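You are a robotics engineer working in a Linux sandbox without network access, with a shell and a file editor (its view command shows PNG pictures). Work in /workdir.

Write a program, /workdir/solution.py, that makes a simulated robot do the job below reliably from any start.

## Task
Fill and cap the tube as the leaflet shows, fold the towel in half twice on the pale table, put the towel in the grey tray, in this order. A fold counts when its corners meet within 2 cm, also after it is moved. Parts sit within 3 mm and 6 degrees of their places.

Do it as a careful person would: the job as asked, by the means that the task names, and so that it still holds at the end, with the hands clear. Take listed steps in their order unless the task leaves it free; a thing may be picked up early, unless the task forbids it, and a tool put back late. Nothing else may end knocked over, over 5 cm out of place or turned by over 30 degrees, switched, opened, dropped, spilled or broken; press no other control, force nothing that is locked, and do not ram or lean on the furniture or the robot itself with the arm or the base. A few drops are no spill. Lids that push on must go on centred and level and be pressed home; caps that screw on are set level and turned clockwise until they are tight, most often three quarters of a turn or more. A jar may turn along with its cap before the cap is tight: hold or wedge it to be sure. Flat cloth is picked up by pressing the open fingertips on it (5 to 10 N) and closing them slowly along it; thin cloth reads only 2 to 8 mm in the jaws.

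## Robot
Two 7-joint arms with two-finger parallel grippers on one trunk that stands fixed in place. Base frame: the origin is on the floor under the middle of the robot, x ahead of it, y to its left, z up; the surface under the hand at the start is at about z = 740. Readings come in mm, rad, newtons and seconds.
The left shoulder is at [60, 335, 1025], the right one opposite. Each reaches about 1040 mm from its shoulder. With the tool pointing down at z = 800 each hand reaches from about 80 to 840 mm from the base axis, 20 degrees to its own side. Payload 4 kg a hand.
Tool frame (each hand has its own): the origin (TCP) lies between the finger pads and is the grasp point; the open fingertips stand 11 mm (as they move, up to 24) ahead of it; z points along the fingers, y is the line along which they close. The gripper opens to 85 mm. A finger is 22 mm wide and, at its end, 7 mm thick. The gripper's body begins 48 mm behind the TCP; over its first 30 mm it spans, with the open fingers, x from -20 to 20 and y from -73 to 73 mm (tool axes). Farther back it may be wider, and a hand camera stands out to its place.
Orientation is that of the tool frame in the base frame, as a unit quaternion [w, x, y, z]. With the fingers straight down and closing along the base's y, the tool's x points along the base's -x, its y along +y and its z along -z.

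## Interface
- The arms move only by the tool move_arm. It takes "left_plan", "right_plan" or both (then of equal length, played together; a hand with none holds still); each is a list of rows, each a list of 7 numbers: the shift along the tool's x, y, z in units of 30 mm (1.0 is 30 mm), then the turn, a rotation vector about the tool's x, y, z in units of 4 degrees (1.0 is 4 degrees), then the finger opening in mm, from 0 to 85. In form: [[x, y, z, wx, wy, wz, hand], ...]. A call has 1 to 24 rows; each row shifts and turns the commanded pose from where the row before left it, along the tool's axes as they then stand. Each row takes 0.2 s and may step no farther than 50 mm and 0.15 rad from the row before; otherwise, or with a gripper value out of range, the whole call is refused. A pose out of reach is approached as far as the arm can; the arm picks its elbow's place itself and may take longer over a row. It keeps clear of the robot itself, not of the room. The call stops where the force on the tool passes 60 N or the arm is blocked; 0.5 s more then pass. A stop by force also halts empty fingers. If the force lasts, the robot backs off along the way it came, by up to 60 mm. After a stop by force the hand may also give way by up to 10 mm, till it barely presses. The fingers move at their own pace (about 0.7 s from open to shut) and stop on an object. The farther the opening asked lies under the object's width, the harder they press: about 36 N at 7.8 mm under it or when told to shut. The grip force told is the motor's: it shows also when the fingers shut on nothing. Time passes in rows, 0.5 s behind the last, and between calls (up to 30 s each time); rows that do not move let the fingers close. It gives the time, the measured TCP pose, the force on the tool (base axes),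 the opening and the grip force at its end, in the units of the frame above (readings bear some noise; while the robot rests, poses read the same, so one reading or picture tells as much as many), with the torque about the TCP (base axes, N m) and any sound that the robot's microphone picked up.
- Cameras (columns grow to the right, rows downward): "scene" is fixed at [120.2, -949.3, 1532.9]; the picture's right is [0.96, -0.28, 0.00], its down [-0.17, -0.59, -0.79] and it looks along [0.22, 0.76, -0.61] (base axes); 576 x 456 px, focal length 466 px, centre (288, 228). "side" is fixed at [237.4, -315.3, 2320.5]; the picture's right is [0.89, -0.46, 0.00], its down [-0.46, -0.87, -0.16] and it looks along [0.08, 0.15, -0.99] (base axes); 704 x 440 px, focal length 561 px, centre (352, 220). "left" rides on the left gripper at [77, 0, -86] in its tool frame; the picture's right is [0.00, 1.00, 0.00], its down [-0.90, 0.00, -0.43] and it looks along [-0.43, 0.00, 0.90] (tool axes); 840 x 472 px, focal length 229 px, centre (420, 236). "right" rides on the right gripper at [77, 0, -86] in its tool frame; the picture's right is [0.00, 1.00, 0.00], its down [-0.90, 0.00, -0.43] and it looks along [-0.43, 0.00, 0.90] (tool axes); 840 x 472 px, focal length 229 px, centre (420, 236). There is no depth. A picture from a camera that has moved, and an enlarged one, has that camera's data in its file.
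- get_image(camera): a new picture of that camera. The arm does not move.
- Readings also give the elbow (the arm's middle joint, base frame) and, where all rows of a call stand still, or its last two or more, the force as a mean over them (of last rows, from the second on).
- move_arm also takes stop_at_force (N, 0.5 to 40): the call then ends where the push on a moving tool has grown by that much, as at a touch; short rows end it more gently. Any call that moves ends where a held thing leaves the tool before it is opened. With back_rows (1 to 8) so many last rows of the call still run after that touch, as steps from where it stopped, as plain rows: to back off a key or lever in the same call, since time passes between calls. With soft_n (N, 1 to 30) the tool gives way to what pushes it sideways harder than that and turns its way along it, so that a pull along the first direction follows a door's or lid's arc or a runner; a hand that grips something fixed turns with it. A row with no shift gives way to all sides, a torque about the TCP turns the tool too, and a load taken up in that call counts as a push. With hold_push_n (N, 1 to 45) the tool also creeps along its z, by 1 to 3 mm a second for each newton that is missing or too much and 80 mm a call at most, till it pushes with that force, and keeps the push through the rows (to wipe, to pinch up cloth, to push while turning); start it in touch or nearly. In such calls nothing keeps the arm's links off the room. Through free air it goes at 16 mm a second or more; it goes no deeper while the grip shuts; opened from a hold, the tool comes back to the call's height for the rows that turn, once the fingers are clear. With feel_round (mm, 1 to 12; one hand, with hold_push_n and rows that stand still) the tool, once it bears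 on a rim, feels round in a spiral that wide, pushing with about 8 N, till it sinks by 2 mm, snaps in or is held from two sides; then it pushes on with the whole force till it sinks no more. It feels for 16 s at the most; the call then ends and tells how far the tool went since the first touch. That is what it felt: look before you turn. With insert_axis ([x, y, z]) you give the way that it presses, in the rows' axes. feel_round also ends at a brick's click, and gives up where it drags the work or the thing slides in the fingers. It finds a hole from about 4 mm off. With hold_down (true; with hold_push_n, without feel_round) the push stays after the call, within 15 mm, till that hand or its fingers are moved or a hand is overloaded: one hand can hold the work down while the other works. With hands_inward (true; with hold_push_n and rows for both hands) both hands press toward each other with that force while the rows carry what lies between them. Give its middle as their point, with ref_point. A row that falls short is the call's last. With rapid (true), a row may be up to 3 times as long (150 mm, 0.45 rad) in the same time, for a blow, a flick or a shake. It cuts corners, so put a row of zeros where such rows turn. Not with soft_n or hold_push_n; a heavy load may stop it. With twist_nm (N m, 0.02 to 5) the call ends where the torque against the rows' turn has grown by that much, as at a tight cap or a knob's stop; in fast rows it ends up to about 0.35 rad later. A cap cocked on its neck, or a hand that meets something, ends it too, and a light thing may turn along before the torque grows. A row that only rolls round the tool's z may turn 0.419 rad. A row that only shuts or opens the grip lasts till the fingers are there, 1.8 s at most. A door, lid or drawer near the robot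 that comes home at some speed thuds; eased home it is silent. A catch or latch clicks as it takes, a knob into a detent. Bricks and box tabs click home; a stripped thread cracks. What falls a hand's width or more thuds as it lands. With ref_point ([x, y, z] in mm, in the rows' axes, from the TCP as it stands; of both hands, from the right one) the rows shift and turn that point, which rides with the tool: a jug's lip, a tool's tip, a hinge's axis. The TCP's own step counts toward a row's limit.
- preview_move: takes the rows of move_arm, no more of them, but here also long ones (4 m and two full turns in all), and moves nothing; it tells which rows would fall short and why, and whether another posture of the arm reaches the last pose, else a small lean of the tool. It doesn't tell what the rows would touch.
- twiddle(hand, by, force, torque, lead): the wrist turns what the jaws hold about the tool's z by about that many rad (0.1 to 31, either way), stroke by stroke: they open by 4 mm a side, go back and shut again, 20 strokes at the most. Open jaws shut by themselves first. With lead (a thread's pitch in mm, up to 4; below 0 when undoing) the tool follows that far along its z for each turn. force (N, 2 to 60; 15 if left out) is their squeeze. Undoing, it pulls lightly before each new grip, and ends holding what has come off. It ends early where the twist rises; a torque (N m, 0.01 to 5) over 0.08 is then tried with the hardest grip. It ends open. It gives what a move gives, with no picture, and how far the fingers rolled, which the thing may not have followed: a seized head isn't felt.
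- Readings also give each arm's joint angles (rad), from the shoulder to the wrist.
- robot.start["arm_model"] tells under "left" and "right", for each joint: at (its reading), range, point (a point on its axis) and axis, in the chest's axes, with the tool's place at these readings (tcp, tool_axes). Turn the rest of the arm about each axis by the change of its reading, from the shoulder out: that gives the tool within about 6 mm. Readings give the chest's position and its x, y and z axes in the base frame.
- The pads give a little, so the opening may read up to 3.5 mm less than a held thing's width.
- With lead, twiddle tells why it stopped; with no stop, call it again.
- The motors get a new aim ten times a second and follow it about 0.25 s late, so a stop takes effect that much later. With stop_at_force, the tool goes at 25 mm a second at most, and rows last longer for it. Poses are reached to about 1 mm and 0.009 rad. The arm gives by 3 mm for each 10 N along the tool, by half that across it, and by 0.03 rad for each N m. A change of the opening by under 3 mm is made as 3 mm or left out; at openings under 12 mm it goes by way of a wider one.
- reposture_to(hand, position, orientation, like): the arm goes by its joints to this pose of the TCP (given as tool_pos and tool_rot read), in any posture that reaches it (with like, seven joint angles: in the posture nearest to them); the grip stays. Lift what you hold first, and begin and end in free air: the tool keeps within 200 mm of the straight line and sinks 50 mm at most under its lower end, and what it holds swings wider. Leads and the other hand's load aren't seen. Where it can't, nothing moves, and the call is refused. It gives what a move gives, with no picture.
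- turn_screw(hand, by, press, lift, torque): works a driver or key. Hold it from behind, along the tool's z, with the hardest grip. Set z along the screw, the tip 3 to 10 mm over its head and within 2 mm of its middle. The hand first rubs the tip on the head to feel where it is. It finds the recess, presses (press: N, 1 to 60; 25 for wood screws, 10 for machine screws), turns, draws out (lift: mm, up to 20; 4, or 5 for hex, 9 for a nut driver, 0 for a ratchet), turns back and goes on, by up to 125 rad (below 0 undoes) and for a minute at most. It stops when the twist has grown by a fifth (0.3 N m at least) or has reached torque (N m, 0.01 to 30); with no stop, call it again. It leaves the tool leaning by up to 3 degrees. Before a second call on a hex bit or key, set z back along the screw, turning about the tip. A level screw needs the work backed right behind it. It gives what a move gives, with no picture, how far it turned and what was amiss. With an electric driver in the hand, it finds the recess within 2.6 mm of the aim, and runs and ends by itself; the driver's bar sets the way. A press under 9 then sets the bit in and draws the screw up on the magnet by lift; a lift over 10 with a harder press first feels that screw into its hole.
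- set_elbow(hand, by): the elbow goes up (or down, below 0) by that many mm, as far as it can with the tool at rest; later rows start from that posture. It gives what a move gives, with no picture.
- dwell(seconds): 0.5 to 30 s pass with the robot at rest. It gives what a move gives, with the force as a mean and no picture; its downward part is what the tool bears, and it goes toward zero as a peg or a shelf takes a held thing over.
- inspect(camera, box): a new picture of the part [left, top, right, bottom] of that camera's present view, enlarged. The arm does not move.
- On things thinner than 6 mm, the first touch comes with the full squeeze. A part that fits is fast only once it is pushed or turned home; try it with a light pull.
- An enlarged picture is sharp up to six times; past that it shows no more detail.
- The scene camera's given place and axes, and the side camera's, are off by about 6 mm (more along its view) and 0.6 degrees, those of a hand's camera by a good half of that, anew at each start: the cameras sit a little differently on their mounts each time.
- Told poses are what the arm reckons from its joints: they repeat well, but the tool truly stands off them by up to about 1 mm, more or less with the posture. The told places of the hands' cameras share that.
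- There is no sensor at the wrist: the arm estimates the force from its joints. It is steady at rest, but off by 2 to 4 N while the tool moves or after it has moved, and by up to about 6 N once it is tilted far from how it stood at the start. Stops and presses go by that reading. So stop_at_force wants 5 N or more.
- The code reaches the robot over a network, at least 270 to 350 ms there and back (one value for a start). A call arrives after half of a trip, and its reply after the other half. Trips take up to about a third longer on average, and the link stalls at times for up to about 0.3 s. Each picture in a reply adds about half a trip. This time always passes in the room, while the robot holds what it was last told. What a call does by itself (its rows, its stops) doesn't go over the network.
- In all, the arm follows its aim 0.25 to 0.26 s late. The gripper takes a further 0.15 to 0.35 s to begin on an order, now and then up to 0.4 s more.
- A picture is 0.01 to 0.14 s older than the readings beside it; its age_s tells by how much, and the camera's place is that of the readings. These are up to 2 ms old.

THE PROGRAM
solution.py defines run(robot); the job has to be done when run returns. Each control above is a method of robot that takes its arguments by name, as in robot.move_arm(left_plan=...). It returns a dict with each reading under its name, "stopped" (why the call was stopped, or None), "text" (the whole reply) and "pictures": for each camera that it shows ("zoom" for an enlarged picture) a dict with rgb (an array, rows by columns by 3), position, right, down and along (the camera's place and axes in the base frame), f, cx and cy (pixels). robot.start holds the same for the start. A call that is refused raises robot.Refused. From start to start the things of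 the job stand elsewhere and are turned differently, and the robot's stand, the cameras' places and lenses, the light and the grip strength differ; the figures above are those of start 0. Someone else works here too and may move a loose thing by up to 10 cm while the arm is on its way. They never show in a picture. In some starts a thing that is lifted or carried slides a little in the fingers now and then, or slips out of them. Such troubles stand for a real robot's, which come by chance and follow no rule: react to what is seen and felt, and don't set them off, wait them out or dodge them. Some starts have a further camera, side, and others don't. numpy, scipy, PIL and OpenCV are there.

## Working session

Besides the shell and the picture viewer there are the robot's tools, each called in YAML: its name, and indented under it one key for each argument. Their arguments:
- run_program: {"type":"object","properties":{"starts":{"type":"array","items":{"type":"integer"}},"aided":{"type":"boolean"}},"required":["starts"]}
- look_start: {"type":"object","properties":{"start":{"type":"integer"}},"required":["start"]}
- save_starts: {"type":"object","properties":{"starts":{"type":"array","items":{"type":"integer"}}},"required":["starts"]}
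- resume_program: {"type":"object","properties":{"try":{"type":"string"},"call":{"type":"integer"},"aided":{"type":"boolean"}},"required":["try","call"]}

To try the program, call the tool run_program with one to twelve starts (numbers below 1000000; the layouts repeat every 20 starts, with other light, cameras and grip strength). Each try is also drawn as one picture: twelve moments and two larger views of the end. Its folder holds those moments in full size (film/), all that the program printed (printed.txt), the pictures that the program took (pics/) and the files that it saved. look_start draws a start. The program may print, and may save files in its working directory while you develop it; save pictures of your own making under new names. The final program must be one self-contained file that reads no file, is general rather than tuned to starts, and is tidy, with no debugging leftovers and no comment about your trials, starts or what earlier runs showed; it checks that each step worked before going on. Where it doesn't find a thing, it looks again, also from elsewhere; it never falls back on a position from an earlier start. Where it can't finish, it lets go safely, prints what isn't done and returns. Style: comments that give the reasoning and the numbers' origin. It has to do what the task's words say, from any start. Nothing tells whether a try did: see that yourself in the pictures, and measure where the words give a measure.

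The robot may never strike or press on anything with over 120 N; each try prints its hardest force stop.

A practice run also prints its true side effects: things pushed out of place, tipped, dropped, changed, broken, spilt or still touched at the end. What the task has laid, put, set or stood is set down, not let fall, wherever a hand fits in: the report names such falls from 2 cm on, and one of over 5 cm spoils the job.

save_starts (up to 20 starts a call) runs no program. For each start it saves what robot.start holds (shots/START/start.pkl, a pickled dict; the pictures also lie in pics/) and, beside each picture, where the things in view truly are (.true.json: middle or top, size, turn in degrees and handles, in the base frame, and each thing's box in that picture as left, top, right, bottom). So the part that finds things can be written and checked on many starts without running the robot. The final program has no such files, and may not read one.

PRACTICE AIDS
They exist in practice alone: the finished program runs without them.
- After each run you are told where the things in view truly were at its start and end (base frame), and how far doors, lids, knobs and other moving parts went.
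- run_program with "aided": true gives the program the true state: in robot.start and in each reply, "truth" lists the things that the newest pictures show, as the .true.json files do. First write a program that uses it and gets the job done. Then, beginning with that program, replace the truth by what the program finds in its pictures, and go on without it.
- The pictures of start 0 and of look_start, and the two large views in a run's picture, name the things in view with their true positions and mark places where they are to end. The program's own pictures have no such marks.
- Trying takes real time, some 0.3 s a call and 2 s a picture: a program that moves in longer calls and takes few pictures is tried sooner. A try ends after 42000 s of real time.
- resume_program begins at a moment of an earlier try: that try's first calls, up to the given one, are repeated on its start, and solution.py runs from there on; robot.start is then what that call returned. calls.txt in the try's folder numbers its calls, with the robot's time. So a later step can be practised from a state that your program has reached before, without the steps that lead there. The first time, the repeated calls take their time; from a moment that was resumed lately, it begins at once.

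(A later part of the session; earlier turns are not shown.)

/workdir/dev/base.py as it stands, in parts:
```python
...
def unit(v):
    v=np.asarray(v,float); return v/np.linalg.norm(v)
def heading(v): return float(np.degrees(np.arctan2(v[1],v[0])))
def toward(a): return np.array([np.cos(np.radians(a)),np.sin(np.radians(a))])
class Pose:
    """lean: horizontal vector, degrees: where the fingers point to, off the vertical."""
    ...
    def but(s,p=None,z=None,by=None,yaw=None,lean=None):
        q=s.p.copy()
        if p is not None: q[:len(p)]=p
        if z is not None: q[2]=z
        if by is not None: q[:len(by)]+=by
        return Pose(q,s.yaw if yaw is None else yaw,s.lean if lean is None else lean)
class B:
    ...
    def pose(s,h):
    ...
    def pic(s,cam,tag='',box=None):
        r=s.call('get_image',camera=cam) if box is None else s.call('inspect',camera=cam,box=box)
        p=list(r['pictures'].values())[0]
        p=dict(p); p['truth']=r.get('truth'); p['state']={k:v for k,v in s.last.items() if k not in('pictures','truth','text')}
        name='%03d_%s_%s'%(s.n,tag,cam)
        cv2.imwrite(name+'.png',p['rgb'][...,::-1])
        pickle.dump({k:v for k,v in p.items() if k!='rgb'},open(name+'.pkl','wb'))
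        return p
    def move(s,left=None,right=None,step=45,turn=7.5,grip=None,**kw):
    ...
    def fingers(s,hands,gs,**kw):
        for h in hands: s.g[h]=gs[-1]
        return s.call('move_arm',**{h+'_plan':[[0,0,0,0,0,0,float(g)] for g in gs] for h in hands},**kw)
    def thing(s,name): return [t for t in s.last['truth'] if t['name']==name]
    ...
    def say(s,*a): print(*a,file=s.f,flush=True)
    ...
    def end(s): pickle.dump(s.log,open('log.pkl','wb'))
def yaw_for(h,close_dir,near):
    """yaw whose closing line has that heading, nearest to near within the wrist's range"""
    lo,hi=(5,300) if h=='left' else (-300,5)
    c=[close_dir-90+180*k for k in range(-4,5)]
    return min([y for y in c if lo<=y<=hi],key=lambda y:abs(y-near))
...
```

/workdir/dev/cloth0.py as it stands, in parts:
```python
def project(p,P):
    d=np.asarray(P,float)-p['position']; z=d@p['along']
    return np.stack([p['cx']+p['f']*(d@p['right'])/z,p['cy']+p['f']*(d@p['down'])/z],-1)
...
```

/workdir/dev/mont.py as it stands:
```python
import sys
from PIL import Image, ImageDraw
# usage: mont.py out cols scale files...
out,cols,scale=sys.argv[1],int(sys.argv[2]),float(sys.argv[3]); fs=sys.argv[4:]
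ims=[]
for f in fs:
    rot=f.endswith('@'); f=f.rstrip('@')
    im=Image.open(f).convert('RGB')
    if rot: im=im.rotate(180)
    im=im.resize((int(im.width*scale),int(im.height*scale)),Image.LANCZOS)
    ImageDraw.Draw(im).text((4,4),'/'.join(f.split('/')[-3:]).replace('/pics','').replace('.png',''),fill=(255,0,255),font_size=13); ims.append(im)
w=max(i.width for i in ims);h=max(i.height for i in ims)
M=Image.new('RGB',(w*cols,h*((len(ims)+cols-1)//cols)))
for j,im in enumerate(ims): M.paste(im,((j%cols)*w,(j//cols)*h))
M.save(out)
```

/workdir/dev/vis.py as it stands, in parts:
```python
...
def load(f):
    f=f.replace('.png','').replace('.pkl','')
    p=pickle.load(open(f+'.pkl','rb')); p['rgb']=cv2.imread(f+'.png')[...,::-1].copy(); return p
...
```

```bash
cd /workdir; python3 dev/mont.py view/a.png 3 0.75 $(for f in runs/008_start0/0*_g_right.png; do echo $f@; done); python3 -c "
import sys;sys.path.insert(0,'dev');from vis import *
import glob
for f in sorted(glob.glob('runs/008_start0/0*_g_right.png')):
    p=load(f);print(p['rgb'].shape,p['f'],p['cx'],p['cy'],p['position'],p['state']['left_tool_pos'],p['state']['left_grip_width'])"
```

```text
(472, 840, 3) 327.2 420.0 337.6 [ 450.7 -195.3 1166.6] [450.1, 150.0, 1050.6] 85.2
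(472, 840, 3) 327.2 420.0 337.6 [ 450.7 -195.3 1166.6] [450.4, 150.1, 1050.0] 24.8
(472, 840, 3) 327.2 420.0 337.6 [ 450.7 -195.4 1166.6] [450.0, 150.3, 1049.5] 24.8
(472, 840, 3) 327.2 420.0 337.6 [ 450.7 -195.3 1166.6] [449.9, 150.3, 1050.1] 85.2
(472, 840, 3) 327.2 420.0 337.6 [ 450.7 -195.3 1166.6] [449.9, 150.3, 1050.1] 45.2
(472, 840, 3) 327.2 420.0 337.6 [ 450.7 -195.3 1166.6] [449.8, 150.0, 1049.2] 10.4
```

View /workdir/view/a.png

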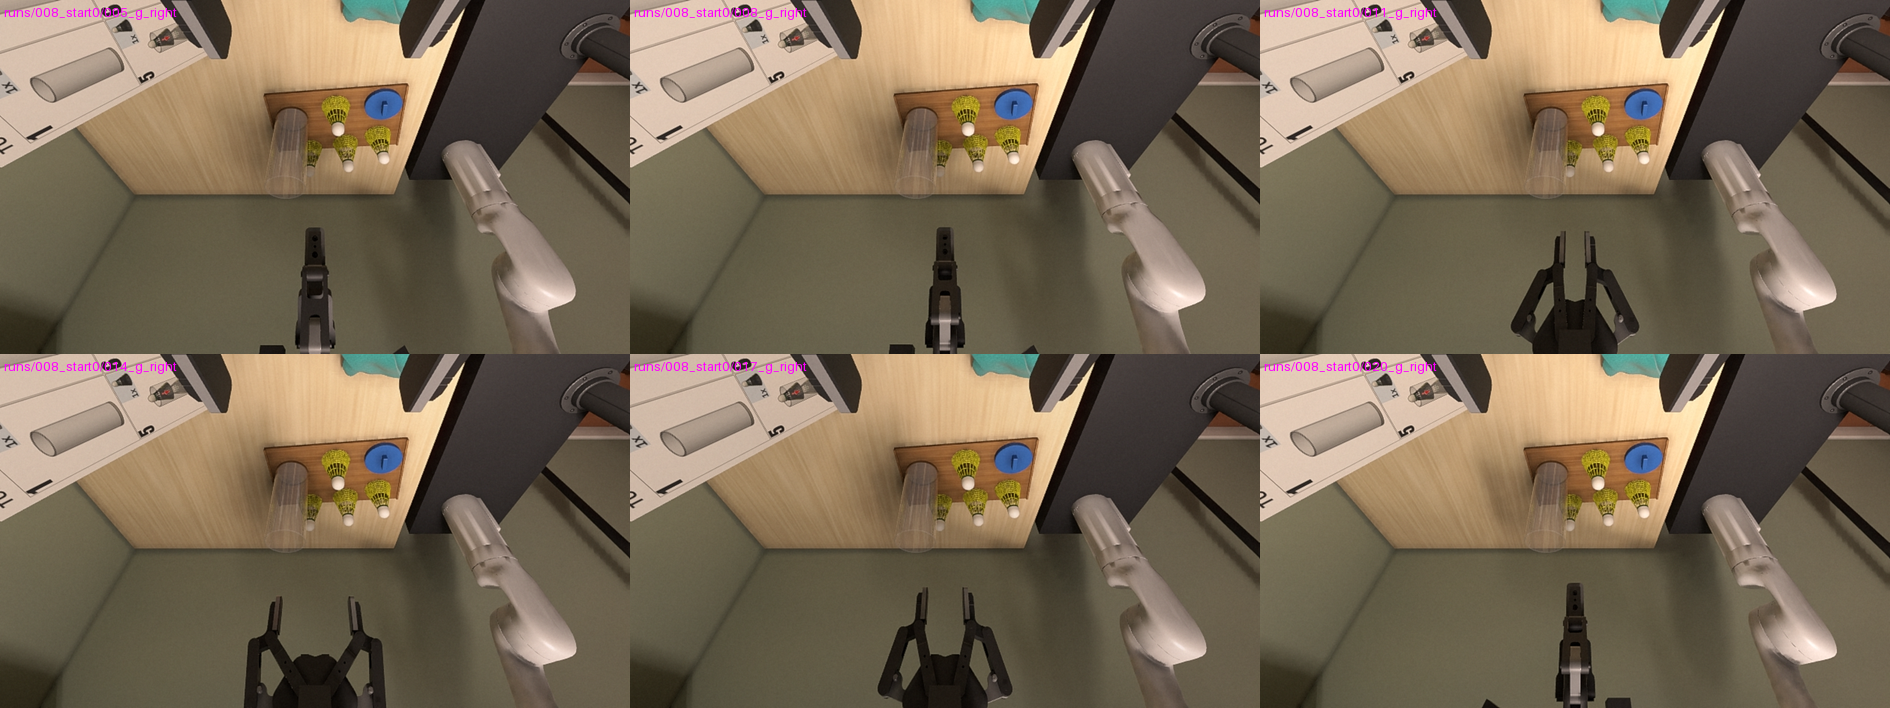

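```bash
cd /workdir; python3 - <<'E'
import sys;sys.path.insert(0,'dev');from vis import *
import glob
o=[]
for f in sorted(glob.glob('runs/008_start0/0*_g_right.png'))[1:5]:
    p=load(f); T=np.array(p['state']['left_tool_pos'])
    xs=np.arange(-120,120,.5); zs=np.arange(130,-40,-.5)
    X,Z=np.meshgrid(xs,zs); P=T+np.stack([X,0*X,Z],-1)
    uv=project(p,P).astype(np.float32)-.5
    im=cv2.remap(p['rgb'],uv[...,0],uv[...,1],cv2.INTER_CUBIC); im=(255*(im/255.)**.55).astype(np.uint8).copy()
    for x in range(-120,121,20): cv2.line(im,((x+120)*2,0),((x+120)*2,340),(0,255,255) if x else (255,0,0),1); cv2.putText(im,str(x),((x+120)*2,335),0,.35,(255,255,0))
    for z in range(-40,131,20): cv2.line(im,(0,(130-z)*2),(480,(130-z)*2),(0,255,255) if z else (255,0,0),1); cv2.putText(im,str(z),(0,(130-z)*2),0,.35,(255,255,0))
    o.append(im)
cv2.imwrite('view/a.png',cv2.resize(np.vstack([np.hstack(o[:2]),np.hstack(o[2:])]),None,fx=1.4,fy=1.4)[...,::-1])
E
```

```text
(no output)
```

View /workdir/view/a.png

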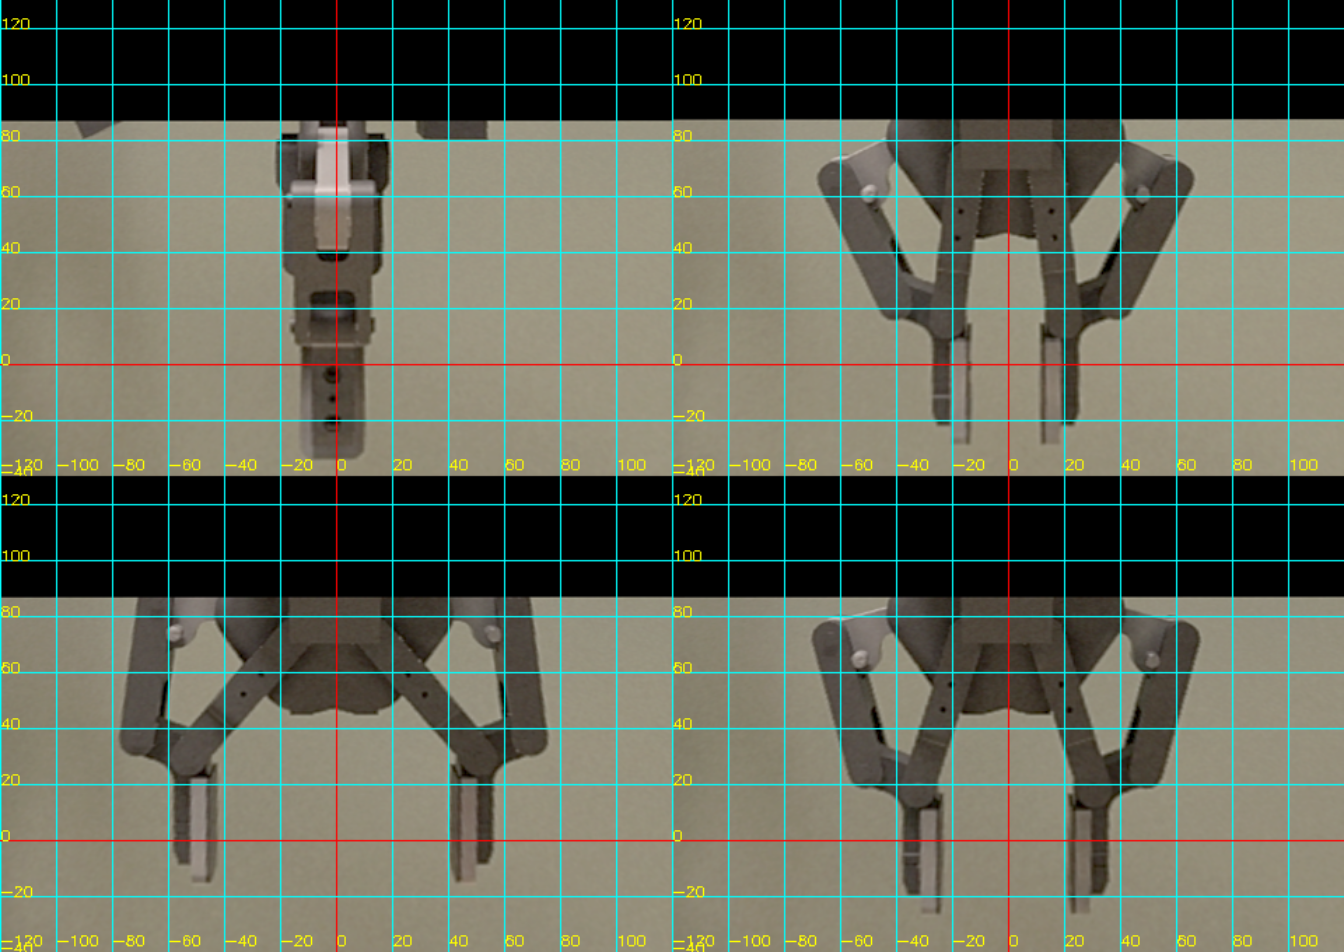

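```bash
cd /workdir
cat > dev/t1.py <<'E'
def run(robot):
    b=B(robot)
    try: go(b)
    finally: b.end()
def things(b,tag):
    b.say('#%d'%b.n,tag,'t=%.1f'%b.last['time_s'],np.round(b.last['left_tool_pos'],1),'w',b.last['left_grip_width'],b.last['left_gripper_force'],b.last['left_force'],b.last['stopped'],'e',b.last['left_elbow'])
    b.say('     ',[(t['name'][-4:],t['centre'],t['tilt'],t['foot_top_z']) for t in b.last['truth'] if t['name'] in('clear tube','practice shuttle','pull cap')])
def go(b):
    B0=np.array(b.thing('shuttle board')[0]['centre']); T=np.array(b.thing('clear tube')[0]['centre'])
    S=[np.array(t['centre']) for t in b.thing('practice shuttle')]; C=b.thing('pull cap')[0]
    b.move(right=Pose([380,-300,1100],0),left=Pose([B0[0]+40,B0[1],1050],5)); b.pic('left','survey')
    b.move(left=Pose([B0[0]+20,B0[1]+20,1020],90)); b.pic('left','survey')
    b.move(left=Pose([T[0]-30,T[1]+60,1020],90)); b.pic('left','survey')
    b.move(left=Pose([T[0],T[1]+30,985],90)); b.pic('left','rim'); b.pic('left','rim',[260,20,580,300])
    b.move(left=Pose([T[0]+30,T[1],985],5)); b.pic('left','rim')
    if b.thing('clear tube')[0]['tilt']: return
    for s in S:
        d=unit((T-s)[:2]); yaw=heading(d)
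        if yaw<-10: yaw+=360
        yaw=max(yaw,0)
        lean=d*10
        P=Pose([s[0],s[1],833+3],yaw,lean)
        b.move(left=[b.pose('left').but(z=1000),P.but(z=1000)],grip={'left':45})
        b.move(left=P.but(z=900)); b.pic('left','hover')
        b.move(left=P,step=25); things(b,'at cork')
        b.fingers(['left'],[20,20]); things(b,'gripped')
        b.move(left=P.but(z=1040)); b.pic('left','held'); 
        Q=Pose([T[0],T[1],1030],5,toward(5)*10)
        b.move(left=Q); b.pic('left','over'); things(b,'over')
        b.move(left=Q.but(z=945),step=25); things(b,'in')
        b.move(left=Q.but(z=905),step=5,stop_at_force=6); things(b,'touch'); b.pic('left','touch')
        b.fingers(['left'],[34,34]); things(b,'open')
        b.move(left=Q.but(z=985)); b.pic('left','after'); things(b,'after')
    c=C['centre']; yaw=yaw_for('left',C['yaw']+90,90)
    P=Pose([c[0],c[1],789],yaw)
    b.move(left=P.but(z=1000),grip={'left':40}); b.move(left=P.but(z=860)); b.pic('left','cap')
    b.move(left=P,step=20); b.fingers(['left'],[0,0]); things(b,'cap gripped')
    b.move(left=P.but(z=1000)); b.pic('left','capheld')
    Q=Pose([T[0],T[1],985],yaw)
    b.move(left=Q); b.pic('left','capover'); things(b,'capover')
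    b.move(left=Q.but(z=940),step=5,stop_at_force=6); things(b,'touch')
    for f in (15,30,45):
        b.fingers(['left'],[0]*6,hold_push_n=f); things(b,'push%d'%f); b.say(b.last['text'])
    b.fingers(['left'],[40,40]); b.move(left=Q.but(z=1010)); things(b,'end'); b.pic('left','end'); b.pic('scene','end')
E
cat dev/base.py dev/t1.py > solution.py
```

```text
(no output)
```

run_program:
  starts: [0,1,2,4,14,16]
  aided: true

```text
start 0: the program ran to its end; ended at 187 s after 97 calls; force stops 0; side effects: none; picture: runs/009_start0/film.png
truly, at the start (base frame, mm): clear tube middle [503.0, 201.0, 837.0], turned -99.0 degrees; practice shuttle middle [294.0, 255.0, 790.0], turned 95.0 degrees; practice shuttle middle [372.0, 285.0, 790.0], turned -165.0 degrees; practice shuttle middle [462.0, 306.0, 790.0], turned -138.0 degrees; practice shuttle middle [403.0, 163.0, 790.0], turned 95.0 degrees; pull cap middle [299.0, 153.0, 761.0], turned 95.0 degrees; towel middle [338.0, -124.0, 761.0], its own corners [[247.0, -118.0, 743.0], [323.0, -68.0, 743.0], [306.0, -39.0, 774.0], [440.0, -260.0, 754.0]], 25% lying open; pale table top [615.0, -125.0, 740.0], turned -90.0 degrees; grey tray top [419.0, -487.0, 744.0], turned 91.0 degrees; shuttle board middle [398.0, 213.0, 746.0], turned -85.0 degrees; tube leaflet middle [743.0, -179.0, 873.0], turned -89.0 degrees
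truly, at the end (base frame, mm): clear tube middle [504.0, 201.0, 837.0], turned -99.0 degrees; practice shuttle middle [294.0, 255.0, 790.0], turned 95.0 degrees; practice shuttle middle [503.0, 201.0, 794.0], turned -124.0 degrees; practice shuttle middle [503.0, 201.0, 821.0], turned -55.0 degrees; practice shuttle middle [501.0, 202.0, 847.0], turned 75.0 degrees; pull cap middle [504.0, 200.0, 933.0], turned 96.0 degrees; towel middle [338.0, -124.0, 761.0], its own corners [[247.0, -118.0, 743.0], [323.0, -68.0, 743.0], [306.0, -39.0, 774.0], [440.0, -260.0, 754.0]], 25% lying open; pale table top [615.0, -125.0, 740.0], turned -90.0 degrees; grey tray top [419.0, -487.0, 744.0], turned 91.0 degrees; shuttle board middle [399.0, 212.0, 746.0], turned -85.0 degrees; grey tray middle [419.0, -487.0, 755.0], turned -89.0 degrees

start 1: the program ran to its end; ended at 16 s after 11 calls; force stops 0; side effects: none; picture: runs/009_start1/film.png
truly, at the start (base frame, mm): clear tube middle [470.0, 105.0, 835.0], turned -22.0 degrees; practice shuttle middle [287.0, 327.0, 790.0], turned -119.0 degrees; practice shuttle middle [401.0, 281.0, 790.0], turned 83.0 degrees; practice shuttle middle [497.0, 331.0, 787.0], turned -146.0 degrees; practice shuttle middle [388.0, 180.0, 790.0], turned 83.0 degrees; pull cap middle [285.0, 192.0, 761.0], turned 83.0 degrees; towel middle [370.0, -163.0, 762.0], its own corners [[273.0, -147.0, 744.0], [350.0, -103.0, 744.0], [354.0, -79.0, 764.0], [448.0, -313.0, 751.0]], 27% lying open; pale table top [615.0, -125.0, 740.0], turned -90.0 degrees; grey tray top [384.0, -503.0, 744.0], turned 90.0 degrees; shuttle board middle [394.0, 230.0, 746.0], turned -97.0 degrees
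truly, at the end (base frame, mm): clear tube middle [470.0, 105.0, 835.0], turned -22.0 degrees; practice shuttle middle [287.0, 327.0, 790.0], turned -119.0 degrees; practice shuttle middle [401.0, 281.0, 790.0], turned 83.0 degrees; practice shuttle middle [497.0, 331.0, 787.0], turned -146.0 degrees; practice shuttle middle [388.0, 180.0, 790.0], turned 83.0 degrees; pull cap middle [285.0, 192.0, 761.0], turned 83.0 degrees; towel middle [370.0, -163.0, 762.0], its own corners [[273.0, -147.0, 744.0], [350.0, -103.0, 744.0], [354.0, -79.0, 764.0], [448.0, -313.0, 751.0]], 27% lying open; pale table top [615.0, -125.0, 740.0], turned -90.0 degrees; grey tray top [384.0, -503.0, 744.0], turned 90.0 degrees; shuttle board middle [394.0, 230.0, 746.0], turned -97.0 degrees; tube leaflet middle [743.0, -94.0, 873.0], turned -75.0 degrees; grey tray middle [384.0, -503.0, 755.0], turned -90.0 degrees

start 2: the program ran to its end; ended at 182 s after 95 calls; force stops 0; side effects: none; picture: runs/009_start2/film.png
truly, at the start (base frame, mm): clear tube middle [493.0, 159.0, 837.0], turned -95.0 degrees; practice shuttle middle [299.0, 277.0, 790.0], turned 85.0 degrees; practice shuttle middle [392.0, 299.0, 790.0], turned 143.0 degrees; practice shuttle middle [498.0, 261.0, 790.0], turned 85.0 degrees; practice shuttle middle [390.0, 167.0, 790.0], turned 85.0 degrees; pull cap middle [293.0, 115.0, 759.0], turned -92.0 degrees; towel middle [391.0, -144.0, 762.0], its own corners [[302.0, -143.0, 743.0], [372.0, -91.0, 744.0], [358.0, -55.0, 769.0], [507.0, -269.0, 758.0]], 26% lying open; pale table top [615.0, -125.0, 740.0], turned -90.0 degrees; grey tray top [400.0, -482.0, 744.0], turned 91.0 degrees; shuttle board middle [394.0,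 217.0, 746.0], turned -95.0 degrees; grey tray middle [400.0, -482.0, 755.0], turned -89.0 degrees
truly, at the end (base frame, mm): clear tube middle [496.0, 156.0, 837.0], turned -92.0 degrees; practice shuttle middle [299.0, 277.0, 790.0], turned 85.0 degrees; practice shuttle middle [495.0, 156.0, 794.0], turned -140.0 degrees; practice shuttle middle [495.0, 156.0, 821.0], turned 170.0 degrees; practice shuttle middle [494.0, 154.0, 847.0], turned 90.0 degrees; pull cap middle [496.0, 156.0, 932.0], turned -93.0 degrees; towel middle [391.0, -144.0, 762.0], its own corners [[302.0, -143.0, 743.0], [372.0, -91.0, 744.0], [358.0, -55.0, 769.0], [507.0, -269.0, 758.0]], 26% lying open; pale table top [615.0, -125.0, 740.0], turned -90.0 degrees; grey tray top [400.0, -482.0, 744.0], turned 91.0 degrees; shuttle board middle [394.0, 217.0, 746.0], turned -95.0 degrees; tube leaflet middle [751.0, -83.0, 873.0], turned -108.0 degrees; grey tray middle [400.0, -482.0, 755.0], turned -89.0 degrees

start 4: the program ran to its end; ended at 167 s after 94 calls; force stops 0; side effects: none; picture: runs/009_start4/film.png
truly, at the start (base frame, mm): clear tube middle [510.0, 173.0, 837.0], turned -162.0 degrees; practice shuttle middle [295.0, 333.0, 787.0], turned 179.0 degrees; practice shuttle middle [404.0, 297.0, 790.0], turned 107.0 degrees; practice shuttle middle [497.0, 322.0, 790.0], turned -8.0 degrees; practice shuttle middle [425.0, 112.0, 787.0], turned -83.0 degrees; pull cap middle [321.0, 158.0, 761.0], turned -168.0 degrees; towel middle [412.0, -179.0, 761.0], its own corners [[317.0, -177.0, 743.0], [386.0, -122.0, 743.0], [408.0, -80.0, 747.0], [518.0, -307.0, 750.0]], 29% lying open; pale table top [615.0, -125.0, 740.0], turned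 -90.0 degrees; grey tray top [403.0, -485.0, 744.0], turned 100.0 degrees; shuttle board middle [416.0, 229.0, 746.0], turned -86.0 degrees
truly, at the end (base frame, mm): clear tube middle [517.0, 183.0, 837.0], turned -161.0 degrees; practice shuttle middle [295.0, 333.0, 787.0], turned 180.0 degrees; practice shuttle middle [516.0, 180.0, 794.0], turned 165.0 degrees; practice shuttle middle [516.0, 181.0, 821.0], turned 71.0 degrees; practice shuttle middle [516.0, 179.0, 847.0], turned -108.0 degrees; pull cap middle [512.0, 168.0, 937.0], turned -168.0 degrees; towel middle [412.0, -179.0, 761.0], its own corners [[317.0, -177.0, 743.0], [386.0, -122.0, 743.0], [408.0, -80.0, 747.0], [518.0, -307.0, 750.0]], 29% lying open; pale table top [615.0, -125.0, 740.0], turned -90.0 degrees; grey tray top [403.0, -485.0, 744.0], turned 100.0 degrees; shuttle board middle [416.0, 229.0, 746.0], turned -86.0 degrees; tube leaflet middle [799.0, 8.0, 873.0], turned -77.0 degrees; grey tray middle [403.0, -485.0, 755.0], turned -80.0 degrees

start 14: the program ran to its end; ended at 14 s after 11 calls; force stops 0; side effects: none; picture: runs/009_start14/film.png
truly, at the start (base frame, mm): clear tube middle [449.0, 117.0, 835.0], turned 77.0 degrees; practice shuttle middle [269.0, 289.0, 790.0], turned 89.0 degrees; practice shuttle middle [356.0, 329.0, 790.0], turned 60.0 degrees; practice shuttle middle [465.0, 318.0, 790.0], turned -156.0 degrees; practice shuttle middle [359.0, 235.0, 790.0], turned -160.0 degrees; pull cap middle [264.0, 187.0, 761.0], turned 89.0 degrees; towel middle [480.0, -132.0, 762.0], its own corners [[391.0, -133.0, 743.0], [465.0, -79.0, 743.0], [443.0, -48.0, 774.0], [597.0, -256.0, 751.0]], 25% lying open; pale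 table top [615.0, -125.0, 740.0], turned -90.0 degrees; grey tray top [387.0, -486.0, 744.0], turned 90.0 degrees; shuttle board middle [368.0, 235.0, 746.0], turned -91.0 degrees; tube leaflet middle [684.0, -75.0, 873.0], turned -79.0 degrees
truly, at the end (base frame, mm): clear tube middle [449.0, 117.0, 835.0], turned 77.0 degrees; practice shuttle middle [269.0, 289.0, 790.0], turned 89.0 degrees; practice shuttle middle [356.0, 329.0, 790.0], turned 60.0 degrees; practice shuttle middle [465.0, 318.0, 790.0], turned -156.0 degrees; practice shuttle middle [359.0, 235.0, 790.0], turned -160.0 degrees; pull cap middle [264.0, 187.0, 761.0], turned 89.0 degrees; towel middle [480.0, -132.0, 762.0], its own corners [[391.0, -133.0, 743.0], [465.0, -79.0, 743.0], [443.0, -48.0, 774.0], [597.0, -256.0, 751.0]], 25% lying open; pale table top [615.0, -125.0, 740.0], turned -90.0 degrees; grey tray top [387.0, -486.0, 744.0], turned 90.0 degrees; shuttle board middle [368.0, 235.0, 746.0], turned -91.0 degrees; tube leaflet middle [684.0, -75.0, 873.0], turned -79.0 degrees; grey tray middle [387.0, -486.0, 755.0], turned -90.0 degrees

start 16: the program ran to its end; ended at 159 s after 97 calls; force stops 0; side effects: none; picture: runs/009_start16/film.png
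truly, at the start (base frame, mm): clear tube middle [504.0, 127.0, 837.0], turned -93.0 degrees; practice shuttle middle [306.0, 275.0, 790.0], turned 110.0 degrees; practice shuttle middle [427.0, 295.0, 787.0], turned -74.0 degrees; practice shuttle middle [522.0, 268.0, 790.0], turned 29.0 degrees; practice shuttle middle [419.0, 128.0, 790.0], turned -179.0 degrees; pull cap middle [292.0, 149.0, 761.0], turned -106.0 degrees; towel middle [424.0, -147.0, 761.0], its own corners [[330.0, -134.0, 743.0], [404.0, -87.0, 743.0], [406.0, -62.0, 760.0], [520.0, -284.0, 745.0]], 27% lying open; pale table top [615.0, -125.0, 740.0], turned -90.0 degrees; grey tray top [381.0, -509.0, 744.0], turned 94.0 degrees; shuttle board middle [403.0, 182.0, 746.0], turned -93.0 degrees; grey tray middle [381.0, -509.0, 755.0], turned -86.0 degrees; tube leaflet middle [763.0, -55.0, 873.0], turned -85.0 degrees
truly, at the end (base frame, mm): clear tube middle [483.0, 125.0, 837.0], turned -87.0 degrees; practice shuttle middle [306.0, 276.0, 790.0], turned 111.0 degrees; practice shuttle middle [481.0, 126.0, 794.0], turned -21.0 degrees; practice shuttle middle [481.0, 126.0, 821.0], turned 120.0 degrees; practice shuttle middle [402.0, 130.0, 790.0], turned 176.0 degrees; pull cap middle [511.0, 126.0, 935.0], turned -106.0 degrees; towel middle [424.0, -147.0, 761.0], its own corners [[330.0, -134.0, 743.0], [404.0, -87.0, 743.0], [406.0, -62.0, 760.0], [520.0, -284.0, 745.0]], 27% lying open; pale table top [615.0, -125.0, 740.0], turned -90.0 degrees; grey tray top [381.0, -509.0, 744.0], turned 94.0 degrees; shuttle board middle [402.0, 182.0, 746.0], turned -93.0 degrees; tube leaflet middle [763.0, -55.0, 873.0], turned -85.0 degrees; grey tray middle [381.0, -509.0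, 755.0], turned -86.0 degrees
```

```bash
cd /workdir; grep -v '^ ' runs/009_start0/log.txt | cut -c1-260 | head -90; grep -v '^ ' runs/009_start16/log.txt | cut -c1-200 | grep -i -B1 -A1 'short\|stopped'
```

```text
SHORT left 20 [294. 255. 836.] time_s: 32.7 left_tool_pos: [294.3, 254.6, 856.1] left_tool_rot: [0.083, 0.125, 0.989, -0.011] left_force: [-0.5, 0.8, -0.2] left_ft_torque: [-0.21, -0.12, 0.01] left_grip_width: 45.2 left_gripper_for
#17 at cork t=32.7 [294.3 254.6 856.1] w 45.2 0.1 [-0.5, 0.8, -0.2] None e [84.9, 179.3, 1416.9]
#18 gripped t=34.5 [294.1 254.6 856.1] w 20.4 0.1 [1.2, 0.2, -0.1] None e [84.1, 182.2, 1418.0]
#24 over t=49.7 [ 504.   201.2 1030.5] w 20.4 0.0 [-0.7, 1.0, 0.3] None e [271.8, 455.2, 1365.9]
#25 in t=52.1 [502.3 201.6 945.1] w 20.4 0.1 [0.7, -0.3, 0.2] None e [300.0, 454.1, 1348.0]
#26 touch t=54.9 [503.7 201.2 911.1] w 20.4 0.0 [0.3, 2.2, 1.8] stopped in row 9 (left hand): the force on the tool changed by as much as was asked; the commanded pose now lies on the row's line, as far along as the tool got e [317.0, 454.0, 1334.0]
#28 open t=57.1 [503.9 200.5 913.3] w 34.0 0.1 [-0.1, 1.3, 2.8] None e [316.3, 454.0, 1335.0]
#30 after t=58.4 [501.6 201.4 982.9] w 34.4 0.1 [-0.4, 1.1, -0.9] None e [282.9, 456.0, 1359.0]
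#36 at cork t=74.8 [372.7 284.9 836.8] w 45.2 0.1 [0.3, 0.1, -0.9] None e [195.0, 367.0, 1422.1]
#37 gripped t=77.0 [372.6 284.9 836.7] w 26.0 20.4 [0.0, 0.1, -1.2] None e [194.9, 366.0, 1422.1]
#42 over t=90.6 [ 503.3  199.8 1029. ] w 26.0 21.3 [-0.2, 0.6, -0.5] None e [228.0, 409.1, 1402.0]
#43 in t=92.8 [502.7 201.3 945. ] w 26.0 20.7 [-0.9, 0.1, 0.6] None e [261.0, 408.9, 1386.1]
#44 touch t=95.5 [503.3 201.6 912. ] w 26.0 21.0 [-1.0, 0.9, 1.1] stopped in row 9 (left hand): the force on the tool changed by as much as was asked; the commanded pose now lies on the row's line, as far along as the tool got e [279.0, 404.1, 1376.9]
#46 open t=97.6 [503.8 201.2 913. ] w 34.8 0.0 [-0.2, 2.0, 3.6] None e [277.9, 404.1, 1376.9]
#48 after t=98.8 [502.2 202.2 983.6] w 34.8 0.0 [0.0, 0.1, -0.2] None e [242.1, 409.9, 1396.1]
#53 at cork t=113.3 [461.3 306.  835.9] w 44.8 0.2 [0.0, 0.0, 0.4] None e [257.2, 359.8, 1395.2]
#54 gripped t=115.5 [461.5 305.9 835.5] w 24.4 17.5 [0.5, -0.9, 0.1] None e [257.2, 359.8, 1395.2]
#59 over t=128.0 [ 504.6  201.5 1029.5] w 24.4 17.1 [-0.3, 2.2, 0.1] None e [215.2, 392.0, 1411.0]
#60 in t=130.2 [502.2 200.9 945.4] w 24.4 17.7 [-0.6, 1.1, 0.3] None e [249.1, 392.1, 1396.1]
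#61 touch t=133.1 [502.8 200.2 911.3] w 24.4 17.8 [1.0, 1.9, 1.7] stopped in row 9 (left hand): the force on the tool changed by as much as was asked; the commanded pose now lies on the row's line, as far along as the tool got e [267.9, 387.8, 1386.0]
#63 open t=135.3 [503.2 200.7 912.9] w 34.0 0.0 [1.2, -0.3, 3.8] None e [267.0, 389.0, 1386.2]
#65 after t=136.5 [502.6 201.6 983.4] w 34.4 0.0 [1.0, 1.5, -0.2] None e [234.0, 393.0, 1403.0]
#69 at cork t=142.5 [403.1 162.5 836.1] w 45.2 0.0 [0.3, 1.5, 0.1] None e [271.0, 319.1, 1389.0]
#70 gripped t=144.6 [403.  162.6 836.5] w 24.8 17.3 [0.4, 1.3, 0.2] None e [271.0, 319.1, 1389.0]
#74 over t=148.8 [ 503.5  201.3 1029.4] w 24.8 17.0 [-0.7, 1.6, 0.3] None e [211.1, 389.1, 1413.2]
#75 in t=151.8 [502.7 200.9 945.2] w 24.8 17.4 [-0.4, 0.9, 0.9] None e [247.7, 386.1, 1396.9]
#76 touch t=154.6 [503.8 200.6 910.9] w 24.8 17.3 [0.4, 0.0, 1.8] stopped in row 9 (left hand): the force on the tool changed by as much as was asked; the commanded pose now lies on the row's line, as far along as the tool got e [266.1, 385.1, 1386.9]
#78 open t=156.8 [504.6 201.1 912.6] w 33.5 0.0 [0.1, -0.1, 3.3] None e [266.0, 385.2, 1388.0]
#80 after t=158.2 [501.8 201.4 983.8] w 33.5 0.0 [0.6, 0.8, -0.7] None e [228.8, 389.0, 1405.9]
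#85 cap gripped t=169.0 [298.1 151.8 789.8] w 10.0 36.5 [-0.6, 0.9, -0.1] None e [261.9, 268.9, 1389.1]
#89 capover t=173.4 [503.1 202.3 983.8] w 10.0 36.0 [0.6, 0.9, -0.2] None e [254.1, 360.9, 1397.0]
#90 touch t=175.8 [503.6 201.4 968.6] w 10.0 35.9 [-0.8, 0.7, 0.8] stopped in row 5 (left hand): the force on the tool changed by as much as was asked; the commanded pose now lies on the row's line, as far along as the tool got e [258.8, 360.2, 1394.1]
#91 push15 t=177.8 [503.9 199.9 965.9] w 10.0 35.8 [0.7, 1.3, 13.5] None e [258.0, 363.1, 1395.0]
time_s: 177.8
left_tool_pos: [503.9, 199.9, 965.9]
left_tool_rot: [0.005, 0.74, -0.673, 0.008]
left_force: [0.7, 1.3, 13.5]
left_mean force: [-0.41, 0.61, 11.14]
left_ft_torque: [-0.72, 0.36, 0.09]
left_grip_width: 10.0
left_gripper_force: 35.8
left_joint angles: [-0.133, 0.506, -0.621, 1.56, 0.297, 1.161, 0.932]
left_elbow: [258.0, 363.1, 1395.0]
right_tool_pos: [379.6, -300.4, 1100.0]
right_tool_rot: [0.0, 0.0, 1.0, 0.0]
right_force: [-1.0, -0.9, 0.4]
right_mean force: [-1.05, -1.01, 0.34]
right_ft_torque: [0.01, -0.14, 0.02]
right_grip_width: 85.2
right_gripper_force: 0.1
right_joint angles: [-0.597, 0.052, -0.717, 1.646, 0.035, 1.456, 3.019]
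right_elbow: [70.8, -346.0, 1444.9]
left joints allow a turn about the tool's z of: [2.793, -5.236]
chest position: [-0.2, -0.1, 1024.9]
chest axes: [[1.0, 0.0, 0.0002], [0.0, 1.0, 0.0001], [-0.0002, -0.0001, 1.0]]
#92 push30 t=179.9 [505.2 201.3 963.7] w 10.4 35.6 [-2.5, 4.0, 29.5] None e [258.9, 361.9, 1393.9]
time_s: 179.9
left_tool_pos: [505.2, 201.3, 963.7]
left_tool_rot: [0.001, 0.74, -0.673, 0.008]
left_force: [-2.5, 4.0, 29.5]
left_mean force: [-2.17, 3.29, 26.26]
left_ft_torque: [-0.45, 0.32, 0.11]
left_grip_width: 10.4
left_gripper_force: 35.6
left_joint angles: [-0.129, 0.508, -0.616, 1.564, 0.305, 1.155, 0.929]
left_elbow: [258.9, 361.9, 1393.9]
right_tool_pos: [379.2, -300.5, 1100.1]
right_tool_rot: [0.0, 0.0, 1.0, 0.0]
right_force: [-0.8, -1.0, 0.4]
right_mean force: [-1.05, -1.0, 0.31]
right_ft_torque: [0.03, -0.11, 0.02]
right_grip_width: 85.2
right_gripper_force: 0.1
right_joint angles: [-0.597, 0.052, -0.717, 1.646, 0.035, 1.456, 3.019]
right_elbow: [70.8, -346.0, 1444.9]
left joints allow a turn about the tool's z of: [2.793, -5.236]
chest position: [-0.5, -0.1, 1024.9]
chest axes: [[1.0, 0.0, 0.0006], [0.0, 1.0, 0.0001], [-0.0006, -0.0001, 1.0]]
#93 push45 t=181.9 [505.4 200.6 959.6] w 10.8 36.0 [-4.6, 5.5, 42.1] None e [262.1, 359.9, 1393.1]
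time_s: 181.9
left_tool_pos: [505.4, 200.6, 959.6]
left_tool_rot: [-0.003, 0.74, -0.673, 0.005]
left_force: [-4.6, 5.5, 42.1]
left_mean force: [-4.07, 5.64, 40.7]
left_ft_torque: [-0.15, 0.53, 0.14]
left_grip_width: 10.8
left_gripper_force: 36.0
left_joint angles: [-0.117, 0.515, -0.609, 1.569, 0.316, 1.148, 0.918]
left_elbow: [262.1, 359.9, 1393.1]
right_tool_pos: [379.0, -300.5, 1100.2]
#17 gripped t=35.8 [309.5 275.  838.1] w 25.1 20.8 [-0.6, -2.4, 0.8] None e [165.1, 384.1, 1429.0]
SHORT left 202 [ 306.  275. 1040.] time_s: 36.9 left_tool_pos: [309.5, 275.0, 838.1] left_tool_rot: [0.074, 0.315, 0.946, -0.03] left_force: [-0.6, -2.5, 0.7] left_ft_torque: [0.39, -0.16, 0.28] left_
SHORT left 311 [ 504.  127. 1030.] time_s: 39.4 left_tool_pos: [309.5, 275.0, 838.0] left_tool_rot: [0.074, 0.315, 0.946, -0.03] left_force: [-0.6, -2.6, 0.7] left_ft_torque: [0.41, -0.17, 0.31] left_
#22 over t=39.4 [309.5 275.  838. ] w 25.1 20.5 [-0.6, -2.6, 0.7] None e [165.1, 384.1, 1429.0]
SHORT left 267 [504. 127. 945.] time_s: 42.2 left_tool_pos: [309.5, 275.0, 838.0] left_tool_rot: [0.074, 0.315, 0.946, -0.03] left_force: [-0.6, -2.6, 0.6] left_ft_torque: [0.37, -0.14, 0.29] left_gri
#24 in t=42.2 [309.5 275.  838. ] w 25.1 20.7 [-0.6, -2.6, 0.6] None e [165.1, 384.1, 1429.0]
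--
#29 open t=47.4 [309.5 275.  838. ] w 34.1 0.0 [-0.6, -2.5, 0.6] None e [165.1, 384.1, 1429.0]
SHORT left 285 [504. 127. 985.] time_s: 49.5 left_tool_pos: [309.5, 275.0, 838.0] left_tool_rot: [0.074, 0.315, 0.946, -0.03] left_force: [-0.6, -2.5, 0.6] left_ft_torque: [0.35, -0.17, 0.31] left_gri
#32 after t=49.5 [309.5 275.  838. ] w 34.1 0.0 [-0.6, -2.5, 0.6] None e [165.1, 384.1, 1429.0]
--
#43 in t=74.1 [503.3 127.  944.6] w 25.1 17.9 [0.8, -2.3, -1.2] None e [393.1, 431.0, 1261.8]
#44 touch t=76.5 [504.5 126.5 914.6] w 24.8 17.1 [-0.4, -0.1, -0.4] stopped in row 8 (left hand): the force on the tool changed by as much as was asked; the commanded pose now lies on the row's line, 
#46 open t=78.7 [504.3 127.5 914.8] w 30.4 0.1 [-0.1, 0.0, -0.9] None e [402.1, 432.0, 1249.1]
--
#59 over t=107.2 [ 505.2  126.3 1029.9] w 25.7 20.0 [0.0, -0.5, -0.8] None e [373.0, 423.0, 1290.0]
SHORT left 4 [504. 127. 945.] time_s: 109.3 left_tool_pos: [504.0, 126.6, 949.2] left_tool_rot: [0.091, -0.043, 0.995, 0.003] left_force: [0.4, -0.8, 10.8] left_ft_torque: [0.08, -0.19, 0.28] left_gri
#60 in t=109.3 [504.  126.6 949.2] w 25.1 18.9 [0.4, -0.8, 10.8] None e [395.2, 432.1, 1259.1]
#61 touch t=110.5 [504.  126.7 949.6] w 25.1 20.1 [-0.3, -1.0, 4.1] stopped in row 2 (left hand): the force on the tool changed by as much as was asked; the commanded pose now lies on the row's line, 
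#63 open t=112.6 [504.  127.  949.4] w 34.1 0.1 [-1.1, -1.1, 3.3] None e [395.0, 433.3, 1258.0]
--
#74 over t=125.3 [ 504.2  126.6 1029.2] w 20.5 0.0 [0.1, -1.3, -1.0] None e [370.9, 423.0, 1292.9]
SHORT left 4 [504. 127. 945.] time_s: 127.4 left_tool_pos: [503.6, 126.4, 949.4] left_tool_rot: [0.091, -0.043, 0.995, 0.004] left_force: [1.1, 1.3, 7.5] left_ft_torque: [-0.01, -0.11, 0.17] left_grip
#75 in t=127.4 [503.6 126.4 949.4] w 20.5 0.5 [1.1, 1.3, 7.5] None e [392.0, 431.1, 1263.0]
#76 touch t=128.7 [503.4 125.9 949.7] w 20.5 0.0 [0.2, 0.5, 2.1] stopped in row 2 (left hand): the force on the tool changed by as much as was asked; the commanded pose now lies on the row's line, as 
#78 open t=130.9 [503.6 126.7 949.4] w 34.1 0.1 [0.2, -0.7, 2.4] None e [393.1, 430.9, 1262.1]
--
#89 capover t=145.5 [503.5 128.5 983.7] w 9.9 42.4 [-0.8, -2.9, 0.2] None e [355.0, 403.9, 1316.0]
#90 touch t=148.0 [503.7 127.5 968.7] w 9.9 42.5 [0.2, -3.2, 0.3] stopped in row 6 (left hand): the force on the tool changed by as much as was asked; the commanded pose now lies on the row's line, as
#91 push15 t=150.0 [504.2 126.9 968.4] w 9.9 42.2 [-0.3, -2.6, 15.2] None e [360.1, 405.9, 1310.6]
--
chest axes: [[1.0, 0.0, 0.0006], [0.0, 1.0, 0.0001], [-0.0006, -0.0001, 1.0]]
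SHORT left 29 [ 504.  127. 1010.] time_s: 158.0 left_tool_pos: [498.7, 129.7, 981.7] left_tool_rot: [0.002, -0.599, 0.801, 0.003] left_force: [0.0, -3.3, 1.4] left_ft_torque: [0.5, -0.16, 0.11] left_g
#95 end t=158.0 [498.7 129.7 981.7] w 40.0 0.1 [0.0, -3.3, 1.4] None e [353.8, 406.1, 1316.0]
```

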